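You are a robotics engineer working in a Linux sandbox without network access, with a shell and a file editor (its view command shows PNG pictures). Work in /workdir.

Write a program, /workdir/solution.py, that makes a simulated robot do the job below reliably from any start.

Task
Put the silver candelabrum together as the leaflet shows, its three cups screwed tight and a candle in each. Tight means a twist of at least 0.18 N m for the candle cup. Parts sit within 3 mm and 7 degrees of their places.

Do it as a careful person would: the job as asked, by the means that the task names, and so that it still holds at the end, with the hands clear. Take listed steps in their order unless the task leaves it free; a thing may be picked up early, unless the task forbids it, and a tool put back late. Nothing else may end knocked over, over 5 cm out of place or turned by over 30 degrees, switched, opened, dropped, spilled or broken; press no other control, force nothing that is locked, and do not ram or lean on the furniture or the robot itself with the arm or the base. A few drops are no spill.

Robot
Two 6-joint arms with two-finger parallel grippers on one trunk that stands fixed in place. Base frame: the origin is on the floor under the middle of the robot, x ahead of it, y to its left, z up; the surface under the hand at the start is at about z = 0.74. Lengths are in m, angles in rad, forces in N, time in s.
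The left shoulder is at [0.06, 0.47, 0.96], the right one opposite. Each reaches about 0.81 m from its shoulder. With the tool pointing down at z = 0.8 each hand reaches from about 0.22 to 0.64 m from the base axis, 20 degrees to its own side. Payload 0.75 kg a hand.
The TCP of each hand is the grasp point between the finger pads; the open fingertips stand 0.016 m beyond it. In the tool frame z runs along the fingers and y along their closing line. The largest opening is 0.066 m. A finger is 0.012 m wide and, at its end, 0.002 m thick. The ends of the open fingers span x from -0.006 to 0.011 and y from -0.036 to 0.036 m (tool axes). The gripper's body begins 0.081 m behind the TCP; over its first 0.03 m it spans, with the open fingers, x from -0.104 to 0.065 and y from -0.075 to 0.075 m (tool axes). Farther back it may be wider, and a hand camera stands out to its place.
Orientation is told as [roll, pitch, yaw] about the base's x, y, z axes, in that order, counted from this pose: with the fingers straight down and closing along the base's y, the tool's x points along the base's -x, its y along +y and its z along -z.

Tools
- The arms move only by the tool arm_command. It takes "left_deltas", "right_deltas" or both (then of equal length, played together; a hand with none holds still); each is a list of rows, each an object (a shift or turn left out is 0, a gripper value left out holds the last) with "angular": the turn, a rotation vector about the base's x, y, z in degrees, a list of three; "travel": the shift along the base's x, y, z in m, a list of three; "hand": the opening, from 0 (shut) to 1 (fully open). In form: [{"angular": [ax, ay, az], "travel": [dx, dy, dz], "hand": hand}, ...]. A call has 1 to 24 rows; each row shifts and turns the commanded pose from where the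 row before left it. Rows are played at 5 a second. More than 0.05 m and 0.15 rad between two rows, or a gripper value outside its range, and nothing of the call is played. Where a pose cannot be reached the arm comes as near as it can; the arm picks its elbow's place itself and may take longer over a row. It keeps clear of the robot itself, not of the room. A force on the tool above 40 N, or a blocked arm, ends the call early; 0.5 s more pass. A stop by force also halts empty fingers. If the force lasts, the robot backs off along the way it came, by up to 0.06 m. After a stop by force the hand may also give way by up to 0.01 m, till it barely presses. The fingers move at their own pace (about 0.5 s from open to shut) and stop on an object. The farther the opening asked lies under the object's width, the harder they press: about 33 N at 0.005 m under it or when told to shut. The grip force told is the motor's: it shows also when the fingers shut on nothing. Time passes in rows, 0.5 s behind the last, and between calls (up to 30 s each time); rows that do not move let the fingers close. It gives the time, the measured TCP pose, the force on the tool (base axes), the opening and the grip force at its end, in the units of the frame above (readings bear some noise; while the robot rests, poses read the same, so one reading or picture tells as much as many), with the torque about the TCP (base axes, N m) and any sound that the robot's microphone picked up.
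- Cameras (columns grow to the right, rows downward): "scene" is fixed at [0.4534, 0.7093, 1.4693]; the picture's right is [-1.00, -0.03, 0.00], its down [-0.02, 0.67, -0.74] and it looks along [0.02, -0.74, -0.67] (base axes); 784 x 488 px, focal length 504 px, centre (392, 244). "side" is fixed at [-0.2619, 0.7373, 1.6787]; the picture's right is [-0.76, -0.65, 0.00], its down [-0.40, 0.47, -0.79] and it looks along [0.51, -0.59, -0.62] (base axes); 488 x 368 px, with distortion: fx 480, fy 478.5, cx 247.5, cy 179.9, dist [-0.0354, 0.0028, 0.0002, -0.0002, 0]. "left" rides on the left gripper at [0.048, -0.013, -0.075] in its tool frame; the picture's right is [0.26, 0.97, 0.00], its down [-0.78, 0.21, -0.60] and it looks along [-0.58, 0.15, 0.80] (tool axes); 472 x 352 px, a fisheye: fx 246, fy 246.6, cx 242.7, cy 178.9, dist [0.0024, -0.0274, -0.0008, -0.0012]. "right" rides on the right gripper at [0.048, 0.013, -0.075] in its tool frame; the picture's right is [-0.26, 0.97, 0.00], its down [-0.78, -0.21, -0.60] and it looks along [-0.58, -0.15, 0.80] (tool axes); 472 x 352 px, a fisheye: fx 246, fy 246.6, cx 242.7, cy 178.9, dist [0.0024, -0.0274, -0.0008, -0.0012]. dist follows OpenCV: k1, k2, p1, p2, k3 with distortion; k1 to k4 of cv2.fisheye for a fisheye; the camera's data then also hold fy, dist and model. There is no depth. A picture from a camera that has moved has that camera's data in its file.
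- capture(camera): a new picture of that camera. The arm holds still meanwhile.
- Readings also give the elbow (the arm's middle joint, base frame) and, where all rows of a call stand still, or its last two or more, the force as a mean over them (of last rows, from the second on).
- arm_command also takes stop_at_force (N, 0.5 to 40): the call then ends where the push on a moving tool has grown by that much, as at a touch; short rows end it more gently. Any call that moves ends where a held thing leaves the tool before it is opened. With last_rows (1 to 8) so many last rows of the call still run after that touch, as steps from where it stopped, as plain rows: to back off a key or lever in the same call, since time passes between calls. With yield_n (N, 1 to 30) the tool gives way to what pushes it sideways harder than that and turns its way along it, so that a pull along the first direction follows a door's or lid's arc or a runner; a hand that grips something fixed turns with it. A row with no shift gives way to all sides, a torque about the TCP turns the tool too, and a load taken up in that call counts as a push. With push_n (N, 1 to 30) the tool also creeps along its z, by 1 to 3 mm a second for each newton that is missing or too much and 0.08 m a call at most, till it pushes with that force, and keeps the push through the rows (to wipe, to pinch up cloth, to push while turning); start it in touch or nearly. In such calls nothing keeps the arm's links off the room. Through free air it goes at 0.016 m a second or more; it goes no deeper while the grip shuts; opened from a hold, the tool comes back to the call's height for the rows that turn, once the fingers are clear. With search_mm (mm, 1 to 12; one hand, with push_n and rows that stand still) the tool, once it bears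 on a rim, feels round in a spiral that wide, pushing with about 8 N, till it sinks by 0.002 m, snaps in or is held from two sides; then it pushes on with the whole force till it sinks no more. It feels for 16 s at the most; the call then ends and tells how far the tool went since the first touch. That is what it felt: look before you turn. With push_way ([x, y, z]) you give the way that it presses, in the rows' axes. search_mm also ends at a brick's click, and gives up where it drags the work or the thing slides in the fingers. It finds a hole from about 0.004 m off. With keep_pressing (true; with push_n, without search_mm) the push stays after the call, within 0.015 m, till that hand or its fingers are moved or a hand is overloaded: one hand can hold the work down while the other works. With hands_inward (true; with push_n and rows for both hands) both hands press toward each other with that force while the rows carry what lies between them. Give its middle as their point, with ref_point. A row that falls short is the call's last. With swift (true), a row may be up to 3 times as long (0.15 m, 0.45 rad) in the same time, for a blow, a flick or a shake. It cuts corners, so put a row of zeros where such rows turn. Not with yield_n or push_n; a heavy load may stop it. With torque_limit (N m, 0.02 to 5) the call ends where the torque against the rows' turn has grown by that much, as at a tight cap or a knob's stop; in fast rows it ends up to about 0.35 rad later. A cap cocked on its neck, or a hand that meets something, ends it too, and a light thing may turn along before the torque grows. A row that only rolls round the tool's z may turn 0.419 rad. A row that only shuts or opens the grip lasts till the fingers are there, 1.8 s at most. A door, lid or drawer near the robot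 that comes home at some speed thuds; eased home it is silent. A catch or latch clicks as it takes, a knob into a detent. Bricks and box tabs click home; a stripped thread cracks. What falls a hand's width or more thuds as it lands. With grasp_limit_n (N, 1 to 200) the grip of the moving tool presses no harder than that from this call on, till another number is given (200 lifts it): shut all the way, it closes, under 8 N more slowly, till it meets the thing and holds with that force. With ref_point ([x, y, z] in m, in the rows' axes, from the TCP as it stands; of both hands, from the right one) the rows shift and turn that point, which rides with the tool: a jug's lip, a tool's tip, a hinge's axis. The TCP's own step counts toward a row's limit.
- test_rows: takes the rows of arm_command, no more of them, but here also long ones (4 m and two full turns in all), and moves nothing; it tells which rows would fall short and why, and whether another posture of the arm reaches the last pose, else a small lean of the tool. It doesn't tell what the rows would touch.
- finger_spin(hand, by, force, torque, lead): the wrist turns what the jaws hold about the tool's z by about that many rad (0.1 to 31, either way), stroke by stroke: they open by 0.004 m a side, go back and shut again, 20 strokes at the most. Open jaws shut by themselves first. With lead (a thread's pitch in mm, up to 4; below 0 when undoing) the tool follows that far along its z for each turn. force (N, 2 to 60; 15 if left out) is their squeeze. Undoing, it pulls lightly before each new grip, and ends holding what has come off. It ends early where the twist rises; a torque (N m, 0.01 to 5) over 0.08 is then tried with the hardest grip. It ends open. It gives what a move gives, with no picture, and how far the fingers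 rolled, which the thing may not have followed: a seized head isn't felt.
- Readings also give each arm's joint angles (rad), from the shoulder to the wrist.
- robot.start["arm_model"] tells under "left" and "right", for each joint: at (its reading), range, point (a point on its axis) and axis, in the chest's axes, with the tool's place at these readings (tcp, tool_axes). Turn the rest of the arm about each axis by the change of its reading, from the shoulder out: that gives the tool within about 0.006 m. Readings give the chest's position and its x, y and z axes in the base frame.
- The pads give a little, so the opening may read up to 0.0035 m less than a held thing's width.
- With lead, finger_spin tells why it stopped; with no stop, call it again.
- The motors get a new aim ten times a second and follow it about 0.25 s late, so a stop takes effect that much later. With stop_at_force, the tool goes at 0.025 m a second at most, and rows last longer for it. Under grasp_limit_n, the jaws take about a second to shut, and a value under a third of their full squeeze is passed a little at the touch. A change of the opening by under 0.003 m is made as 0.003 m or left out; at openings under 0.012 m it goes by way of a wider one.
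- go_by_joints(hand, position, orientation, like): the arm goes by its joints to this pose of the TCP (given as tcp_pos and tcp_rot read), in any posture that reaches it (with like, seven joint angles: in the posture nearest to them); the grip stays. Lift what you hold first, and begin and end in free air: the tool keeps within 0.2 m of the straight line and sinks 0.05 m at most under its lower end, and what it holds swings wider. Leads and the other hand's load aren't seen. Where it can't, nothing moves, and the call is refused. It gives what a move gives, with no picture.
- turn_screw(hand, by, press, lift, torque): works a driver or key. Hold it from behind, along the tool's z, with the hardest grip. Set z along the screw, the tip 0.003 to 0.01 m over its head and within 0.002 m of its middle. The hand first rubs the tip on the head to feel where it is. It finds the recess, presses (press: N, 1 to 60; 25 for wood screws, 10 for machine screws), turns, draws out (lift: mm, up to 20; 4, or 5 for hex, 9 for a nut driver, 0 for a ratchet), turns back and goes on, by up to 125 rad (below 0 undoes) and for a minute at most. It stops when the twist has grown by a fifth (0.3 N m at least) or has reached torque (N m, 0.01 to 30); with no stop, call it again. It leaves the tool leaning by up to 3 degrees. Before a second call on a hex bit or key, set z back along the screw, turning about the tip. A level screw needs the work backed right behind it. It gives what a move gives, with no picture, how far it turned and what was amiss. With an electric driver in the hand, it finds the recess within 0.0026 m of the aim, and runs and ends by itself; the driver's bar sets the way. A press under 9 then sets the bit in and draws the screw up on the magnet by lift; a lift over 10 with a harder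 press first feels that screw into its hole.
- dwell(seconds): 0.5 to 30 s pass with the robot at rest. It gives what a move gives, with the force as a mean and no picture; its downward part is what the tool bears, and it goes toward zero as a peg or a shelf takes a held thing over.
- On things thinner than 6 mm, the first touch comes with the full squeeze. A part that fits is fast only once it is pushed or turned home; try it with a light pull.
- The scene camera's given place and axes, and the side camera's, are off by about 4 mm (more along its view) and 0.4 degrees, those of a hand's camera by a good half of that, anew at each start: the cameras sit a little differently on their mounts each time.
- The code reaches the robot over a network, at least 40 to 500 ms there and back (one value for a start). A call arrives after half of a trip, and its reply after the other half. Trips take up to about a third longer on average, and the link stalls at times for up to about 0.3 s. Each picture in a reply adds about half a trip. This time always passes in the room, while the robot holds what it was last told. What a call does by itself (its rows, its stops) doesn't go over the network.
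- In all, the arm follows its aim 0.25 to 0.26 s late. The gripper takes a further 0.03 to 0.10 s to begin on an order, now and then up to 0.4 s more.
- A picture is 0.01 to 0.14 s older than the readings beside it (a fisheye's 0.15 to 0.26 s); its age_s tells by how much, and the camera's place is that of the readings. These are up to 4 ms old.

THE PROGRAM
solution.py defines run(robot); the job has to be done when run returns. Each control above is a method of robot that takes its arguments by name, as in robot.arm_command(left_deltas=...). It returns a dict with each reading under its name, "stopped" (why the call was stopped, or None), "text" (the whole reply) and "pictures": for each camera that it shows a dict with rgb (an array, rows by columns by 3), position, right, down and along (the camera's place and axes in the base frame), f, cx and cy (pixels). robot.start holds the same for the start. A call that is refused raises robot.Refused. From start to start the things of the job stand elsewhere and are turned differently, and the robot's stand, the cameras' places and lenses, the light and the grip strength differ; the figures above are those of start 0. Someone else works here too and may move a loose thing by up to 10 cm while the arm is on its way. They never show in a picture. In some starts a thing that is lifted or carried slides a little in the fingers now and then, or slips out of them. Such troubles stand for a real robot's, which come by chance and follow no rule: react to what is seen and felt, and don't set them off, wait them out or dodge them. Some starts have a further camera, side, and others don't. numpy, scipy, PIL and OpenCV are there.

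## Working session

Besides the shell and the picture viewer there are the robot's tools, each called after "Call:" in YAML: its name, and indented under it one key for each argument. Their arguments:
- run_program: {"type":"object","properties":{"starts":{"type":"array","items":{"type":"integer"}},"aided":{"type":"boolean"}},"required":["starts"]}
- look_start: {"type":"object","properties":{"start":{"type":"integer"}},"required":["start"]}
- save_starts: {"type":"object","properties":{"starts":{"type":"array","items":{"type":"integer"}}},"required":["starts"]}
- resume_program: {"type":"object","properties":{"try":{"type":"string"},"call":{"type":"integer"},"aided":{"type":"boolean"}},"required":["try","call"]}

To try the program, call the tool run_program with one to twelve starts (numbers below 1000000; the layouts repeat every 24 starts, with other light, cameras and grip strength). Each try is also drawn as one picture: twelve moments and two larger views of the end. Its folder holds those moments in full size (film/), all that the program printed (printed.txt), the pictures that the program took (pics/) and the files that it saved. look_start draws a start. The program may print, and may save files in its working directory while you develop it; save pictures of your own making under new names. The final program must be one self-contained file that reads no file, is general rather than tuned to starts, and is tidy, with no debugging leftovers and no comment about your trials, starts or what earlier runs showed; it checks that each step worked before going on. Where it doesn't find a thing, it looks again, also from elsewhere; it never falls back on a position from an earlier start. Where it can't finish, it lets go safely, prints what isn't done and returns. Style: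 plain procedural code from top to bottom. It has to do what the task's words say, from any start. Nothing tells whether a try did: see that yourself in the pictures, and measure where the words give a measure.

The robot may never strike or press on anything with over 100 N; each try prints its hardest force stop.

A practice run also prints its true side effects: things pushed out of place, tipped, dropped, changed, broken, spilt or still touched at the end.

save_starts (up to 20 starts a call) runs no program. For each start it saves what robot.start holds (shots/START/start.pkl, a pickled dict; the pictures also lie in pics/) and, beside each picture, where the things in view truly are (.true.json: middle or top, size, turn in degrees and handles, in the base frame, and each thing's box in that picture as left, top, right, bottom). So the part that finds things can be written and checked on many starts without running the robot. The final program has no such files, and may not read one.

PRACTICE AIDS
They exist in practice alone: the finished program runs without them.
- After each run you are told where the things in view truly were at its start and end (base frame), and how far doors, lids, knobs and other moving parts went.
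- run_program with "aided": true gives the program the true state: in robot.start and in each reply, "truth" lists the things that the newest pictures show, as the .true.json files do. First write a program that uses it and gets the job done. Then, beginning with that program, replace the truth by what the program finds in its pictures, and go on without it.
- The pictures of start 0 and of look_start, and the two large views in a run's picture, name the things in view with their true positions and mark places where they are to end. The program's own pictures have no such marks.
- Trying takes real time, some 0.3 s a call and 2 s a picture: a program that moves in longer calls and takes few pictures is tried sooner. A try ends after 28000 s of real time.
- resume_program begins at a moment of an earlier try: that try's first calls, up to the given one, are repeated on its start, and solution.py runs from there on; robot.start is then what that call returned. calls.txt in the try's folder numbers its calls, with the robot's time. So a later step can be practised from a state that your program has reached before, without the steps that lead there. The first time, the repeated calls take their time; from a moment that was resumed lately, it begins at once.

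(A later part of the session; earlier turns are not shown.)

```bash
cd /workdir && wc -l dev/src/*.py && cat dev/src/a_head.py dev/src/c_move.py
```

```text
    50 dev/src/a_head.py
    75 dev/src/b_kin.py
   202 dev/src/c_move.py
    65 dev/src/d_see.py
    35 dev/src/dev_log.py
   217 dev/src/e_shape.py
   135 dev/src/f_survey.py
   198 dev/src/g_find.py
   164 dev/src/h_room.py
   403 dev/src/i_plan.py
   523 dev/src/j_act.py
   161 dev/src/k_main.py
  2228 total
"""Put the silver candelabrum together with two soft arms, three cameras and no depth."""
import functools
import itertools
from collections import Counter

import cv2
import numpy as np
from scipy import ndimage
from scipy.optimize import least_squares
from scipy.spatial.transform import Rotation

ARMS = ("left", "right")
TABLE = 0.74
UP = np.array([0.0, 0.0, 1.0])
state = {}


def unit(v):
    return v / (np.linalg.norm(v, axis=-1, keepdims=True) + 1e-12)


def turn(vector):
    return Rotation.from_rotvec(vector).as_matrix()


def turn_between(before, after):
    return Rotation.from_matrix(after @ before.T).as_rotvec()


def rot_y(a):
    c, s = np.cos(a), np.sin(a)
    return np.array([[c, 0, s], [0, 1, 0], [-s, 0, c]])


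def rot_z(a):
    c, s = np.cos(a), np.sin(a)
    return np.array([[c, -s, 0], [s, c, 0], [0, 0, 1]])


def spot(xy, z):
    return np.array([xy[0], xy[1], z])


def gap(a, b):
    return float(np.hypot(a[0] - b[0], a[1] - b[1]))


def other(arm):
    return "left" if arm == "right" else "right"


# ---------------------------------------------------------------- moving

STICTION = np.array([0.0028, 0.016, 0.007, 0.0022, 0.004, 0.0033])
OPEN = 0.066


def read_pose(arm):
    reply = state["reply"]
    return np.array(reply[arm + "_tcp_pos"]), Rotation.from_euler("xyz", reply[arm + "_tcp_rot"]).as_matrix() @ DOWN


def read_joints(arm):
    """The mean of the joint readings and of what the pose reading implies."""
    sign = np.array([-1, 1, 1, -1, 1, -1]) if arm == "left" else 1
    read = np.delete(state["reply"][arm + "_joint angles"], 2) * sign
    implied = inverse(arm, *read_pose(arm))
    return read if implied is None or np.abs(implied - read).max() > 0.012 else (read + implied) / 2


def tool(arm):
    return true_pose(arm, read_joints(arm))


def opening(arm):
    return state["reply"][arm + "_grip_width"]


def droop(arm, q):
    """How far each joint comes to rest beyond its aim under the arm's weight."""
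    elbow, wrist, axes = links(arm, q)
    out = np.array([np.cos(q[0]), np.sin(q[0]), 0.0])
    mass = wrist + 0.11 * axes[:, 2]
    load = 9.81 * np.array([0, (mass - SHOULDER[arm]) @ out, (mass - elbow) @ out, 0, 0, 0])
    return load * np.array([0, 0.0046, 0.0012, 0, 0, 0])


def rows_along(arm, aims):
    poses = [state["aim"][arm]] + [forward(arm, q) for q in aims]
    return [{"travel": (b[0] - a[0]).tolist(), "angular": np.degrees(turn_between(a[1], b[1])).tolist()}
            for a, b in zip(poses, poses[1:])]


def command(arm, rows, **options):
    """Play rows and keep track of the commanded pose. Returns False at a torque limit; any other stop is an error."""
    for first in range(0, len(rows), 24):
        batch = rows[first:first + 24]
        reply = state["reply"] = state["robot"].arm_command(**{arm + "_deltas": batch}, **options)
        if reply["stopped"] or any("out of reach" in key for key in reply):
            note(arm, len(batch), options, reply["stopped"], [reply[k] for k in reply if "out of reach" in k])  # dev
            state["aim"][arm] = read_pose(arm)
            if "torque_limit" in options and "torque" in (reply["stopped"] or ""):
                return False
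            raise RuntimeError(reply["stopped"] or "a pose was out of reach")
        p, axes = state["aim"][arm]
        for row in batch:
            p = p + np.array(row.get("travel", (0, 0, 0)))
            axes = turn(np.radians(row.get("angular", (0, 0, 0)))) @ axes
        state["aim"][arm] = p, axes
    return True


def follow(arm, path, width=None, rest=0, learn=True):
    """Go through these joint readings, aiming ahead of each joint by the pull it needs to move that way."""
    ahead, back = state["pull"][arm]
    way, travelled, aims = np.zeros(6), np.zeros(6), []
    for q, step in zip(path, np.diff([read_joints(arm)] + list(path), axis=0)):
        fresh = (np.abs(step) > 1e-4) & (np.sign(step) != way)
        way = np.where(fresh, np.sign(step), way)
        travelled = np.where(fresh, 0, travelled) + step
        aims.append(q - droop(arm, q) + (ahead + back) / 2 + way * (ahead - back) / 2)
    rows = []
    for row in rows_along(arm, aims):
        parts = int(max(np.linalg.norm(row["travel"]) / 0.0495, np.linalg.norm(row["angular"]) / 8.5)) + 1
        rows += [{key: [v / parts for v in row[key]] for key in row} for _ in range(parts)]
    rows += [{} for _ in range(rest)]
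    if width is not None:
        rows[0]["hand"] = min(width / OPEN, 1.0)
    command(arm, rows)
    if learn:
        short = 0.6 * np.clip(path[-1] - read_joints(arm), -0.012, 0.012)
        ahead += short * (travelled > 0.0015)
        back += short * (travelled < -0.0015)


def eased(count):
    """Fractions of a move that start and end gently."""
    speed = np.minimum(np.minimum(np.arange(count) + 0.6, count - np.arange(count) - 0.4), 2.0)
    return np.cumsum(speed) / speed.sum()


def joint_line(arm, start, goal, pace=0.036):
    count = 1
    while True:
        path = [start + (goal - start) * f for f in eased(count)]
        poses = [forward(arm, q) for q in [start] + path]
        excess = max(max(np.linalg.norm(b[0] - a[0]) / pace, np.linalg.norm(turn_between(a[1], b[1])) / (3.3 * pace))
                     for a, b in zip(poses, poses[1:]))
        if excess <= 1:
            return path
        count = max(count + 1, int(count * excess * 0.8))


def straight_line(arm, start, goal, pace=0.02):
    """Joint readings along a straight line between two true poses; None if the arm can't follow it."""
    shift, spin = goal[0] - start[0], turn_between(start[1], goal[1])
    count = int(max(np.linalg.norm(shift) / pace, np.linalg.norm(spin) / 0.08)) + 2
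    path = [joints_for(arm, start[0] + f * shift, turn(f * spin) @ start[1], 0.04) for f in eased(count)]
    if any(q is None for q in path) or np.abs(np.diff(path, axis=0)).max() > 0.5:
        return None
    return path


def glide(arm, p, axes, pace=0.02, **options):
    path = straight_line(arm, tool(arm), (p, axes), pace)
    if path is not None:
        follow(arm, path, **options)
    return path is not None


def carried(arm, point, q=None):
    """Where a point given in the tool's axes is."""
    p, axes = true_pose(arm, read_joints(arm) if q is None else q)
    return p + axes @ point


def trimmed(arm, q, point, target):
    """Bring a point of the tool over a target, mostly with the wrist, whose joints stick the least."""
    weight = np.array([0.12, 0.0, 0.04, 1.0, 1.0, 0.0])
    here = carried(arm, point, q)
    slope = np.array([carried(arm, point, q + 1e-4 * step) - here for step in np.diag(weight)]).T[:2] / 1e-4
    step = slope.T @ np.linalg.solve(slope @ slope.T + 1e-4 * np.eye(2), (target - here)[:2])
    return q + weight * np.clip(step, -0.05, 0.05)


def plumb(arm, point, target):
    """Joint readings that put a point of the tool on a target nearly straight above or below it."""
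    p, axes = tool(arm)
    q = joints_for(arm, p + UP * (target - p - axes @ point)[2], axes, 0.06)
    return read_joints(arm) if q is None else trimmed(arm, q, point, target)


def ease_to(arm, point, target, pace=0.004, **options):
    follow(arm, joint_line(arm, read_joints(arm), plumb(arm, point, target), pace), **options)


def line_up(arm, point, target, tolerance=0.0004):
    for _ in range(4):
        if gap(carried(arm, point), target) < tolerance:
            break
        follow(arm, [trimmed(arm, read_joints(arm), point, target)])


def feel_in(arm, point, mouth, sink, aim):
    """Aim a held part's opening below a mouth; where it rests on the rim, circle lightly until it sinks in."""
    pressed = plumb(arm, point, mouth - UP * aim)
    follow(arm, joint_line(arm, read_joints(arm), pressed, 0.002), learn=False)
    for size in (0.0, 0.0016, 0.0027, 0.0038):
        if size:
            angles = np.arange(14) * np.pi / 6
            ring = mouth + size * np.stack([np.cos(angles), np.sin(angles), 0 * angles], 1)
            follow(arm, [trimmed(arm, pressed, point, p) for p in ring] + [pressed], learn=False)
        note("   feel", size, mm(carried(arm, point) - mouth))  # dev
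        if carried(arm, point)[2] < mouth[2] - sink:
            return True
    return False


def come_down(arm, point, target, axes, tolerance):
    """Bring a point of the tool down onto a target, ever more slowly."""
    for above, pace in ((0.025, 0.015), (0.01, 0.005)):
        if carried(arm, point)[2] > target[2] + above + 0.004:
            glide(arm, target + UP * above - axes @ point, axes, pace)
    for _ in range(3):
        ease_to(arm, point, target)
        if abs(carried(arm, point)[2] - target[2]) < 0.0015:
            break
    line_up(arm, point, target, tolerance)
    note("   down", mm(carried(arm, point) - target))  # dev


def roll(arm, angle, pace=0.41, **options):
    count = int(abs(angle) / pace) + 1
    row = {"angular": np.degrees(state["aim"][arm][1][:, 2] * angle / count).tolist()}
    return command(arm, [row] * count, **options)


def set_fingers(arm, width, force=None):
    options = {} if force is None else {"grasp_limit_n": force}
    command(arm, [{"hand": min(width / OPEN, 1.0)}, {}], **options)
    return opening(arm)


def take_over(arm):
    """Give the arm an absolute aim, since the commanded pose can't be read."""
    q = read_joints(arm)
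    p, axes = forward(arm, q - droop(arm, q))
    angles = Rotation.from_matrix(axes @ DOWN).as_euler("xyz")
    state["reply"] = state["robot"].go_by_joints(hand=arm, position=p.tolist(), orientation=angles.tolist(),
                                                 like=state["reply"][arm + "_joint angles"])
    state["aim"][arm] = p, axes
```

```bash
cd /workdir && cat dev/src/j_act.py
```

```text
# ---------------------------------------------------------------- getting about and looking closely

def travel(arm, goal, width, obstacles, held=None):
    """Take an arm to a posture by a clear way; empty fingers open to a width as it starts."""
    corners = None if goal is None else route(arm, read_joints(arm), goal, width, obstacles, held)
    if corners is None:
        raise RuntimeError("the " + arm + " arm has no clear way")
    path = [q for a, b in zip(corners, corners[1:]) for q in joint_line(arm, a, b)]
    follow(arm, path, None if held else width, rest=2)


def park(arm):
    if np.abs(read_joints(arm) - parking(arm)).max() > 0.1:
        travel(arm, parking(arm), OPEN, world_now())


def rise_to(arm, z, **options):
    """Lift the tool straight up to a height, or as nearly straight as the arm can."""
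    p, axes = tool(arm)
    if z > p[2] + 0.002 and not glide(arm, spot(p, z), axes, 0.012, **options):
        q = read_joints(arm)
        follow(arm, joint_line(arm, q, raised(arm, q, z - p[2]), 0.012), **options)


def look_at(arm, place, obstacles):
    """Two pictures of a place from different sides."""
    options = []
    for azimuth, lean, distance in itertools.product(HEADINGS, (0.1, 0.45), (0.11, 0.14, 0.17)):
        axes = attitude(azimuth, lean)
        q = joints_for(arm, place - axes @ [-0.02, 0, distance], axes)
        if q is not None:
            options.append((strain(q) + 0.3 * np.abs(q - read_joints(arm)).sum() + 20 * distance, azimuth, q))
    views, used = [], []
    for _, azimuth, q in sorted(options, key=lambda option: option[0]):
        if len(views) < 2 and all(np.cos(azimuth - a) < 0.3 for a in used) and clearance(arm, [q], OPEN, obstacles) > 0.02:
            travel(arm, q, OPEN, obstacles)
            views.append(take_view(arm))
            used.append(azimuth)
    return views


def best_fit(views, kind, poses, freedom):
    """The best of the fits from several starting poses, the first one preferred, and the share of it confirmed."""
    fits = [fit(views, kind, pose, freedom, 0.003, True) for pose in poses]
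    merits = [share * min(count / 20, 1) * (0.85 if k else 1) for k, (_, share, count) in enumerate(fits)]
    pose, share, count = fits[int(np.argmax(merits))]
    keep(views, kind, poses[0], pose, share, count)  # dev
    return pose, share * min(count / 20, 1)


def check_grip(pick):
    if abs(opening(pick["arm"]) - pick["width"]) > 0.003:
        raise RuntimeError("the " + pick["held"]["kind"] + " has turned over in the fingers or left them")


def check_hold(pick, views):
    """Correct where the held part sits in the fingers, in case it has slid or swung."""
    check_grip(pick)
    held, local, starts = pick["held"], [], []
    for view in views:
        p, axes = true_pose(view["arm"], view["q"])
        local.append(dict(view, origin=(view["origin"] - p) @ axes, axes=axes.T @ view["axes"],
                          clear=within_lens(view) if pick["width"] > 0.024 else view["clear"]))
    kind, pinch, shifts = held["kind"], GRIP[held["kind"]][0] * held["axes"][:, 2], shifts_within([0.008, 0, 0.008])
    for swing in np.linspace(-0.6, 0.6, 21):
        p, axes = held["p"] + pinch - rot_y(swing) @ pinch, rot_y(swing) @ held["axes"]
        scores = edge_scores(local, kind, (p, axes), shifts, True) - 8 * np.linalg.norm(shifts, axis=1) - 0.15 * abs(swing)
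        starts.append((scores.max(), p + shifts[scores.argmax()], axes))
    poses = [(held["p"], held["axes"])] + [start[1:] for start in sorted(starts, key=lambda start: -start[0])[:4]]
    (p, axes), share = best_fit(local, kind, poses, loose([0.001, 0.0003, 0.001], [0, 0.02, 0], about=pinch))
    note("   hold", mm(p - held["p"]), np.degrees(turn_between(held["axes"], axes)[1]).round(1), round(share, 2))  # dev
    if share > (0.2 if kind == "branch" else 0.27):
        held.update(p=p, axes=axes)


# ---------------------------------------------------------------- taking and setting down

def doubt(place, complaint):
    """Ask for a new survey, unless the last one was made for this very place and has confirmed it."""
    if not any(np.linalg.norm(place - earlier) < 0.005 for earlier in state["doubted"]):
        state["doubted"].append(place)
        raise RuntimeError(complaint)


def still_there(arm, part):
    """A part as the hand above it sees it."""
    views, kind, offset = [take_view(arm)], part["kind"], 0.0
    if kind == "foot":
        kind, offset = "rod", UP * (ROD_TOP - height("rod"))
    freedom, flanks = resting_freedom(part)
    (p, axes), share = locate(views, kind, (part["p"] + offset, part["axes"]), shifts_within([0.01, 0.01, 0]), freedom, flanks)
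    note("   there", mm(p - offset - part["p"]), round(share, 2))  # dev
    if share > 0.52 * plain(part):
        return dict(part, p=p - offset, axes=axes)
    doubt(part["p"], "the " + part["kind"] + " isn't where it was")
    return part


def seize(part, plan):
    """Close the fingers on a part on the table. Returns the grasp as it really is."""
    arm, kind, width = plan["arm"], part["kind"], plan["grip"][3]
    note("take", kind, mm(part["p"]), arm, plan["grip"][0], round(plan["cost"], 1))  # dev
    state["tried"].append((part["p"], (arm, plan["grip"][0])))
    park(other(arm))
    travel(arm, joints_for(arm, plan["p"] + UP * plan["rise"], plan["axes"], 0.03), plan["open"], world_now())
    seen = ways_up(still_there(arm, part))[plan["way"]]
    pick = grasp(seen, arm, plan["grip"])
    pinch = pick["held"]["p"] + GRIP[kind][0] * pick["held"]["axes"][:, 2]
    come_down(arm, pinch, pick["p"] + pick["axes"] @ pinch, pick["axes"], 0.0008)
    p, axes = tool(arm)
    pick["held"]["p"] += ((pick["p"] + pick["axes"] @ pinch - p) @ axes - pinch) * [1, 0, 1]
    state["open"] = pick["open"]
    gripped = set_fingers(arm, 0, 14 if kind == "candle" else 200)
    note("   gripped", gripped, state["reply"][arm + "_finger_force"])  # dev
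    if not max(width - 0.0075, 0.0012) < gripped < width + 0.003:
        raise RuntimeError("the fingers didn't get the " + kind)
    return dict(pick, width=gripped, source=(seen["p"], seen["axes"]))


def take(part, plan):
    """Lift a part off the table; the branch goes higher, since its arms may swing."""
    pick = seize(part, plan)
    state.update(holding=pick, loose=[other_part for other_part in state["loose"] if other_part is not part])
    rise_to(pick["arm"], tool(pick["arm"])[0][2] + pick["rise"] + 0.06 * (part["kind"] == "branch"), rest=2)
    check_grip(pick)
    return pick


def let_go(pick):
    state["holding"] = None
    set_fingers(pick["arm"], pick["open"], 200)


def set_down(pick, p, axes):
    """Stand or lay the held part on the table. Returns the part at its new place."""
    arm, held, kind = pick["arm"], pick["held"], pick["held"]["kind"]
    note("set down", kind, mm(p))  # dev
    above = holding(held, p + UP * pick["rise"], axes)
    travel(arm, joints_for(arm, *above, 0.03), pick["width"], world_now(), held)
    check_hold(pick, [take_view(arm)])
    come_down(arm, held["p"], p + UP * 0.003, holding(held, p, axes)[1], 0.002)
    ease_to(arm, held["p"], p - UP * 0.0015, 0.003, learn=False)
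    part = settled(kind, carried(arm, held["p"]), axes)
    let_go(pick)
    rise_to(arm, above[0][2], rest=2)
    return part


def slide(part, plan):
    """Slide a part over the mat and look where it has got to."""
    arm, kind = plan["arm"], part["kind"]
    pick = seize(part, plan)
    if not glide(arm, *plan["end"], 0.007, learn=False):
        raise RuntimeError("the " + kind + " can't be slid")
    follow(arm, [read_joints(arm)], learn=False)
    moved = as_held(arm, pick["held"])
    part.update(settled(kind, moved["p"], moved["axes"]))
    let_go(pick)
    rise_to(arm, tool(arm)[0][2] + pick["rise"])
    views = look_at(arm, part["p"], np.r_[world_now(), posts(part) + [0, 0, 0.009, 0, 0]])
    (p, axes), share = locate(views, kind, (part["p"], part["axes"]), shifts_within([0.03, 0.03, 0]), *resting_freedom(part))
    note("   slid to", mm(p), mm(p - part["p"]), round(share, 2))  # dev
    if share < 0.52 * PLAIN[kind]:
        raise RuntimeError("the " + kind + " isn't where it was slid to")
    part.update(p=spot(p, part["p"][2]), axes=axes)


def move_part(part, plan):
    checkpoint()  # dev
    if "end" in plan:
        slide(part, plan)
    else:
        pick = take(part, plan)
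        state["loose"].append(set_down(pick, *plan["rest"]))


# ---------------------------------------------------------------- mounting

def beneath(kind, index):
    """The piece that a part is aimed at, and where it should be."""
    base = state["sockets"][index]
    if kind in ORDER[:5]:
        return "rod", base + UP * (ROD_TOP - height("rod"))
    if kind == "pan" and index:
        return "seat", base + UP * (SEAT["pan"] - 0.013)
    below = ORDER[ORDER.index(kind) - 1]
    return below, base + UP * SEAT[below]


def socket_seen(index, place):
    """Take note of where a socket was seen: the middle one places the foot, an outer one turns the branch."""
    site = state["sockets"][0]
    if index:
        along = (place - site) * (1 if index == 1 else -1)
        set_sockets(site, np.arctan2(along[1], along[0]))
    else:
        set_sockets(place, state["heading"])
        state["foot"]["p"] = state["sockets"][0]


def sight(pick, index, goal):
    """Look at a socket from the sides and from in front, past the held part. Returns where the part begins to slide on."""
    arm, held, kind = pick["arm"], pick["held"], pick["held"]["kind"]
    obstacles, mouth = world_now(), state["sockets"][index] + UP * MOUTH[kind]
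    aside = 0.027 * max(0.0, 1 - np.arccos(np.clip(-held["axes"][2, 2], -1, 1)) / 0.52)
    postures = {}
    for step in sorted(range(-5, 6), key=abs):
        p, axes = holding(held, mouth + UP * HOVER, rot_z(0.2 * step) @ goal)
        q, inner = joints_for(arm, p - aside * axes[:, 0], axes, 0.05 * (step == 0)), postures.get(step - np.sign(step))
        if q is not None and (step == 0 or inner is not None and np.abs(q - inner).max() < 0.6
                              and clearance(arm, [q], pick["width"], obstacles, held) > 0.006):
            postures[step] = q
    if not postures:
        raise RuntimeError("no room to look at the place for the " + kind)
    pair = max(itertools.product(postures, repeat=2),
               key=lambda s: min(s[1] - s[0], 6) - 0.2 * abs(s[0] + s[1]) - 0.5 * sum(strain(postures[k]) for k in s))
    views = []
    for step in [k for k in dict.fromkeys(pair) if k] + [0]:
        travel(arm, postures[step], pick["width"], obstacles, held)
        views.append(take_view(arm))
    check_hold(pick, views[-2:])
    target, expected = beneath(kind, index)
    depth = 0.009 if index and kind == "pan" else 0.003 if kind == "branch" else 0.0
    shifts = shifts_within([0.004, 0.016, depth] if index else [0.007, 0.007, depth], rot_z(state["heading"]))
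    views = [blanked(view, [as_held(arm, held, view["q"])]) for view in views]
    (p, _), share = locate(views, target, (expected, np.eye(3)), shifts, loose([0.002, 0.002, 0.002 if depth else 0.0007]))
    note("   sight", pair, target, mm(p - expected), round(share, 2))  # dev
    if share < 0.22:
        doubt(mouth, "the place for the " + kind + " isn't where it was")
        return mouth
    socket_seen(index, p)
    return mouth + p - expected


def put_on(pick, index, goal, mouth):
    """Bring the held part onto a socket's mouth and feel it in. Returns whether it went in."""
    arm, held, kind = pick["arm"], pick["held"], pick["held"]["kind"]
    point, (p, axes) = held["p"], holding(held, mouth + UP * 0.028, goal)
    q = joints_for(arm, p, axes, 0.05)
    if q is None or np.abs(q - read_joints(arm)).max() > 0.8:
        raise RuntimeError("the " + kind + " has turned too far in the fingers")
    follow(arm, joint_line(arm, read_joints(arm), q, 0.025))
    come_down(arm, point, mouth + UP * 0.004, axes, 0.0004)
    depths = [(0.0055, 0.008), (0.0095, 0.0125)]
    if kind == "pan" and index:
        mouth, depths = spot(mouth, state["sockets"][index][2] + MOUTH[kind]), [(0.0145, 0.019)]
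    elif kind == "cup":
        beside = mouth + 0.0055 * axes[:, 1]
        line_up(arm, point, beside, 0.001)
        ease_to(arm, point, beside - UP * 0.004, 0.002, learn=False)
        mouth, depths = spot(mouth, carried(arm, point)[2]), [(0.0011, 0.0056)]
        note("   rim", mm(carried(arm, point) - beside))  # dev
        ease_to(arm, point, beside + UP * 0.004)
        line_up(arm, point, mouth)
    return all(feel_in(arm, point, mouth, *depth) for depth in depths)


def slide_home(pick, index):
    """Lower a part that is on its socket as far as the hand has room."""
    arm, held, kind = pick["arm"], pick["held"], pick["held"]["kind"]
    obstacles, base = world_now(), state["sockets"][index][2]
    here, (p, axes) = carried(arm, held["p"]), tool(arm)
    low = max(base + MOUTH[kind] - 0.012, base + SEAT[kind])
    for z in np.linspace(low, base + SEAT[kind], int((low - base - SEAT[kind]) / 0.003) + 2):
        q = joints_for(arm, p + UP * (z - here[2]), axes, 0.02)
        if kind not in TRIPLE and (q is None or clearance(arm, [q], pick["open"], obstacles) < 0.002):
            break
        low = z
    while True:
        z = max(low, here[2] - 0.02)
        ease_to(arm, held["p"], spot(here, z), 0.005, learn=False)
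        reached = carried(arm, held["p"])[2]
        note("   slid", mm(reached - base - SEAT[kind]), mm(z - base - SEAT[kind]), mm(carried(arm, held["p"]) - here)[:2])  # dev
        if z == low or reached > here[2] - 0.002:
            break
        here = spot(here, reached)
    if kind in ("nozzle", "candle") and reached > low + 0.0015:
        ease_to(arm, held["p"], spot(here, low - 0.008), 0.002, learn=False)
        note("   pressed", mm(carried(arm, held["p"])[2] - low))  # dev


def find_heading(views):
    """The mounted branch's heading, the one nearest to the last of the two that look alike, and how well it shows."""
    site, guess = state["sockets"][0], state["heading"]
    ends = [index for index in (1, 2) if ("pan", index) in state["done"]]
    if not ends:
        swings = sorted(np.radians(np.arange(-90, 90, 4)), key=abs)
        poses = [(site + UP * SEAT["branch"], rot_z(guess + swing)) for swing in swings]
        (_, axes), share = best_fit(views, "branch", poses, loose([0.0007] * 3, [0.005, 0.02, 0.04], rot_z(guess)))
        return np.arctan2(axes[1, 0], axes[0, 0]), share
    headings, scores = guess + np.radians(np.arange(-90, 90)), 0.0
    play = shifts_within([0.004, 0, 0 if 0 in state["tight"] else 0.008], step=0.002)
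    for index in ends:
        shifts = np.concatenate([socket_places(site, h)[index] - state["sockets"][index] + play @ rot_z(h).T for h in headings])
        scores += edge_scores(views, "pan", (seated("pan", index)["p"], np.eye(3)), shifts).reshape(len(headings), -1).max(1)
    note("   pans", np.round(np.sort(scores / len(ends))[[-1, -10, 90]], 2))  # dev
    return headings[scores.argmax()], (scores.max() - np.median(scores)) / len(ends)


def look_at_branch(arm):
    """Find out where the branch points. Returns how well it shows."""
    site = state["sockets"][0]
    top = max([site[2] + ROD_TOP] + [posts(seated(*place))[:, 4].max() for place in state["done"]])
    rise_to(arm, top + 0.06)
    heading, share = find_heading(look_at(arm, site + UP * SEAT["branch"], np.r_[world_now(), [[*site[:2], 0.13, TABLE, top]]]))
    note("   heading", np.degrees([state["heading"], heading]).round(1), round(share, 2))  # dev
    set_sockets(site, heading)
    return share


def on_seat(views, kind, index):
    """Whether the views show a part on its seat. A screwed cup may have taken its socket along."""
    if kind == "branch":
        return find_heading(views)[1] > 0.22
    place = seated(kind, index)["p"]
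    reach = [0.012, 0.012, 0] if kind == "cup" else [0.007, 0.007, 0.008] if kind == "pan" and index else [0.004, 0.004, 0]
    (p, _), share = locate(views, kind, (place, np.eye(3)), shifts_within(reach), loose([0.001, 0.001, 0.002]))
    note("   seated", mm(p - place), round(share, 2))  # dev
    seen = share > 0.52 * PLAIN[kind]
    if seen and kind == "cup":
        socket_seen(index, p)
    return seen


def withdraw(pick, index):
    """Let a mounted part go and lift the hand. Returns whether the part is seen on its seat."""
    arm, kind = pick["arm"], pick["held"]["kind"]
    part = seated(kind, index)
    over_part = tool(arm)[0][2] - carried(arm, pick["held"]["p"])[2]
    let_go(pick)
    if kind == "branch":
        p, axes = tool(arm)
        if pick["grip"][0][0] == "faces" and not glide(arm, p - 0.04 * unit(spot(axes[:, 2], 0)), axes, 0.006):
            command(arm, [{"travel": (-0.008 * unit(spot(axes[:, 2], 0))).tolist()}] * 5)
        return look_at_branch(arm) > 0.22
    rise_to(arm, part["p"][2] + over_part + 0.04, rest=2)
    seen = on_seat([take_view(arm)], kind, index)
    rise_to(arm, max(part["p"][2] + height(kind), state["sockets"][index][2] + ROD_TOP) + 0.04)
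    return seen or on_seat(look_at(arm, middle(part), np.r_[world_now(), posts(part)]), kind, index)


def count_as_mounted():
    state["done"].append(state["unsure"])
    state["unsure"] = None


def mount(part, index, plan):
    checkpoint()  # dev
    kind, goal = part["kind"], plan["goal"]
    pick = take(part, plan)
    for miss in (0, 0.002, -0.002):
        mouth = sight(pick, index, goal)
        across = np.cross(UP, unit(spot(state["sockets"][index] - state["sockets"][0], 0)))
        if put_on(pick, index, goal, mouth + miss * across):
            break
        rise_to(pick["arm"], tool(pick["arm"])[0][2] + HOVER + 0.008)
    else:
        raise RuntimeError("the " + kind + " won't go on")
    if kind == "branch":
        set_sockets(state["sockets"][0], np.arctan2(goal[1, 0], goal[0, 0]))
    state["unsure"] = kind, index
    if kind == "cup":
        screw_on(pick, index)
    else:
        slide_home(pick, index)
    if not withdraw(pick, index):
        raise RuntimeError("the " + kind + " isn't to be seen on its seat")
    count_as_mounted()
    if (kind, index) == ("cup", 0):
        look_at_branch(pick["arm"])


# ---------------------------------------------------------------- screwing

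WRIST_RANGE = 2.8
# The twist read at the wrist, friction included, at which a cup is tight with a margin.
TIGHT = 0.3
CUP_PAD = np.array([GRIP["cup"][1], 0, GRIP["cup"][2]])
CUP_OPEN = 0.043
# Below this opening a cup is rolling out from between the pads.
CUP_HELD = 0.0305


def snug(arm):
    """Turn a gripped cup in small steps until it is tight, slips or gets no tighter. Returns the highest twist felt.

    The twist fades once the wrist stands still and its readings are noisy, so it is the mean of two fresh ones.
    """
    readings, felt = [0.0], [0.0]
    while read_joints(arm)[5] < WRIST_RANGE and felt[-1] < TIGHT and opening(arm) > CUP_HELD:
        roll(arm, 0.07)
        readings.append(state["reply"][arm + "_ft_torque"][2])
        felt.append(np.mean(readings[-2:]))
        note("     snug", round(read_joints(arm)[5], 3), readings[-1], opening(arm), mm(tool(arm)[0]))  # dev
        if felt[-1] < max(felt) - 0.12 or len(readings) > 9 and np.mean(readings[-4:]) < np.mean(readings[-8:-4]) + 0.005:
            break
    return max(felt)


def grip_cup(arm):
    if not 0.029 < set_fingers(arm, 0, 200) < 0.037:
        raise RuntimeError("the cup isn't on its thread")


def bear_down(arm, index):
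    """Press the foot onto the mat through the middle cup, so that it doesn't turn along."""
    if not index:
        command(arm, [{"travel": [0, 0, -0.005]}] * 2)


def release_cup(arm):
    if opening(arm) < 0.027:
        raise RuntimeError("the cup has slipped from the fingers")
    follow(arm, [read_joints(arm)], learn=False)
    set_fingers(arm, CUP_OPEN)


def cup_between_fingers(arm, index, centre, proud):
    """Where the hand's camera sees the cup that its open fingers stand round."""
    pose = spot(centre, seated("cup", index)["p"][2] + proud), np.eye(3)
    (p, _), share = locate([take_view(arm)], "cup", pose, shifts_within([0.008, 0.008, 0]), loose([0.002, 0.002, 0.0005]))
    note("   between", mm(p - pose[0]), round(share, 2))  # dev
    return p if share > 0.52 * PLAIN["cup"] else centre


def tighten(arm, index, centre, proud, briskly):
    """Turn a cup that stands so far proud of its seat, stroke by stroke, until it is tight. Ends with open fingers.

    The last turns are slow, since a stop takes effect late.
    """
    seat, peak, stalls = seated("cup", index)["p"][2], 0.0, 0
    for _ in range(18):
        roll(arm, -WRIST_RANGE - read_joints(arm)[5])
        if proud < 0.0025:
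            centre = cup_between_fingers(arm, index, centre, 0.0)
        target = spot(centre, seat + proud + GRIP["cup"][0])
        if abs(carried(arm, CUP_PAD)[2] - target[2]) > 0.0015:
            ease_to(arm, CUP_PAD, target)
        line_up(arm, CUP_PAD, target, 0.0007)
        grip_cup(arm)
        before = carried(arm, CUP_PAD)
        bear_down(arm, index)
        free = briskly and roll(arm, 2 * WRIST_RANGE, 0.12 if proud < 0.0025 else 0.41, torque_limit=0.09)
        note("   stroke", free, round(read_joints(arm)[5], 2), state["reply"][arm + "_ft_torque"][2], opening(arm), mm(before - target), mm(carried(arm, CUP_PAD) - target))  # dev
        if free:
            centre = (2 * centre + before + carried(arm, CUP_PAD)) / 4
            proud = max(proud - 0.0009, 0.0)
        else:
            bear_down(arm, index)
            peak = max(peak, snug(arm))
            stalls += peak > 0.15
            briskly = not stalls
        release_cup(arm)
        if not free:
            take_over(arm)
        if peak >= TIGHT or stalls == 4:
            break
    if peak < TIGHT - 0.04:
        raise RuntimeError("the cup doesn't get tight")
    state["tight"].add(index)


def screw_on(pick, index):
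    """Start a held cup on its thread, turning it about its own axis, and tighten it."""
    arm, point = pick["arm"], pick["held"]["p"]
    centre = carried(arm, point)
    q = plumb(arm, point, centre - UP * 0.003)
    follow(arm, [trimmed(arm, np.r_[q[:5], angle], point, centre) for angle in np.arange(q[5], WRIST_RANGE, 0.14)], learn=False)
    note("   started", mm(carried(arm, point) - centre), state["reply"][arm + "_ft_torque"][2], opening(arm))  # dev
    state["holding"] = None
    set_fingers(arm, CUP_OPEN)
    tighten(arm, index, centre, 0.0065, True)
    pick["held"].update(p=CUP_PAD + UP * GRIP["cup"][0])


def reach_for_cup(index):
    """Bring the nearer hand's open fingers down round a mounted cup. Returns the arm, the cup's place and how proud it stands."""
    checkpoint()  # dev
    cup, obstacles = seated("cup", index), world_now()
    arm = min(ARMS, key=lambda a: gap(SHOULDER[a], cup["p"]))
    axes = attitude(bearing(arm, cup["p"]), 0.0, -WRIST_RANGE + 0.1)
    target = cup["p"] + UP * GRIP["cup"][0]
    note("reach for cup", index, arm)  # dev
    park(other(arm))
    views = look_at(arm, target, obstacles)
    travel(arm, joints_for(arm, target + UP * 0.05 - axes @ CUP_PAD, axes, 0.05), CUP_OPEN + 0.006, obstacles)
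    (p, _), share = locate(views + [take_view(arm)], "cup", (cup["p"] + UP * 0.003, np.eye(3)),
                           shifts_within([0.008, 0.008, 0.003]), loose([0.002] * 3))
    note("   cup", mm(p - cup["p"]), round(share, 2))  # dev
    if share < 0.22:
        doubt(cup["p"], "the cup isn't where it was")
    proud = float(np.clip(p[2] - cup["p"][2], 0, 0.007))
    come_down(arm, CUP_PAD, spot(p, target[2] + proud), axes, 0.001)
    return arm, p, proud


def retighten(index):
    arm, centre, proud = reach_for_cup(index)
    tighten(arm, index, centre, proud, False)
    look_at_branch(arm)


def square_up():
    """If the branch has swung its bare ends out of reach, turn the candelabrum on by its tight middle cup."""
    for _ in range(3):
        site, heading = state["sockets"][0], state["heading"]
        best = min(HEADINGS, key=lambda h: heading_cost(site, h))
        if 0 not in state["tight"] or len(state["tight"]) == 3 or heading_cost(site, heading) < heading_cost(site, best) + 3:
            return
        arm, _, _ = reach_for_cup(0)
        grip_cup(arm)
        command(arm, [{"travel": [0, 0, 0.003]}] * 2)
        before = read_joints(arm)[5]
        roll(arm, (heading - best) % np.pi, 0.14, torque_limit=0.25)
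        note("   turned", np.degrees([heading, best, read_joints(arm)[5] - before]).round(), state["reply"][arm + "_ft_torque"][2])  # dev
        set_sockets(site, heading - read_joints(arm)[5] + before)
        release_cup(arm)
        take_over(arm)
        rise_to(arm, tool(arm)[0][2] + 0.05)
        if not on_seat(look_at(arm, middle(seated("cup", 0)), world_now()), "cup", 0):
            raise RuntimeError("the candelabrum has moved")
        look_at_branch(arm)
```

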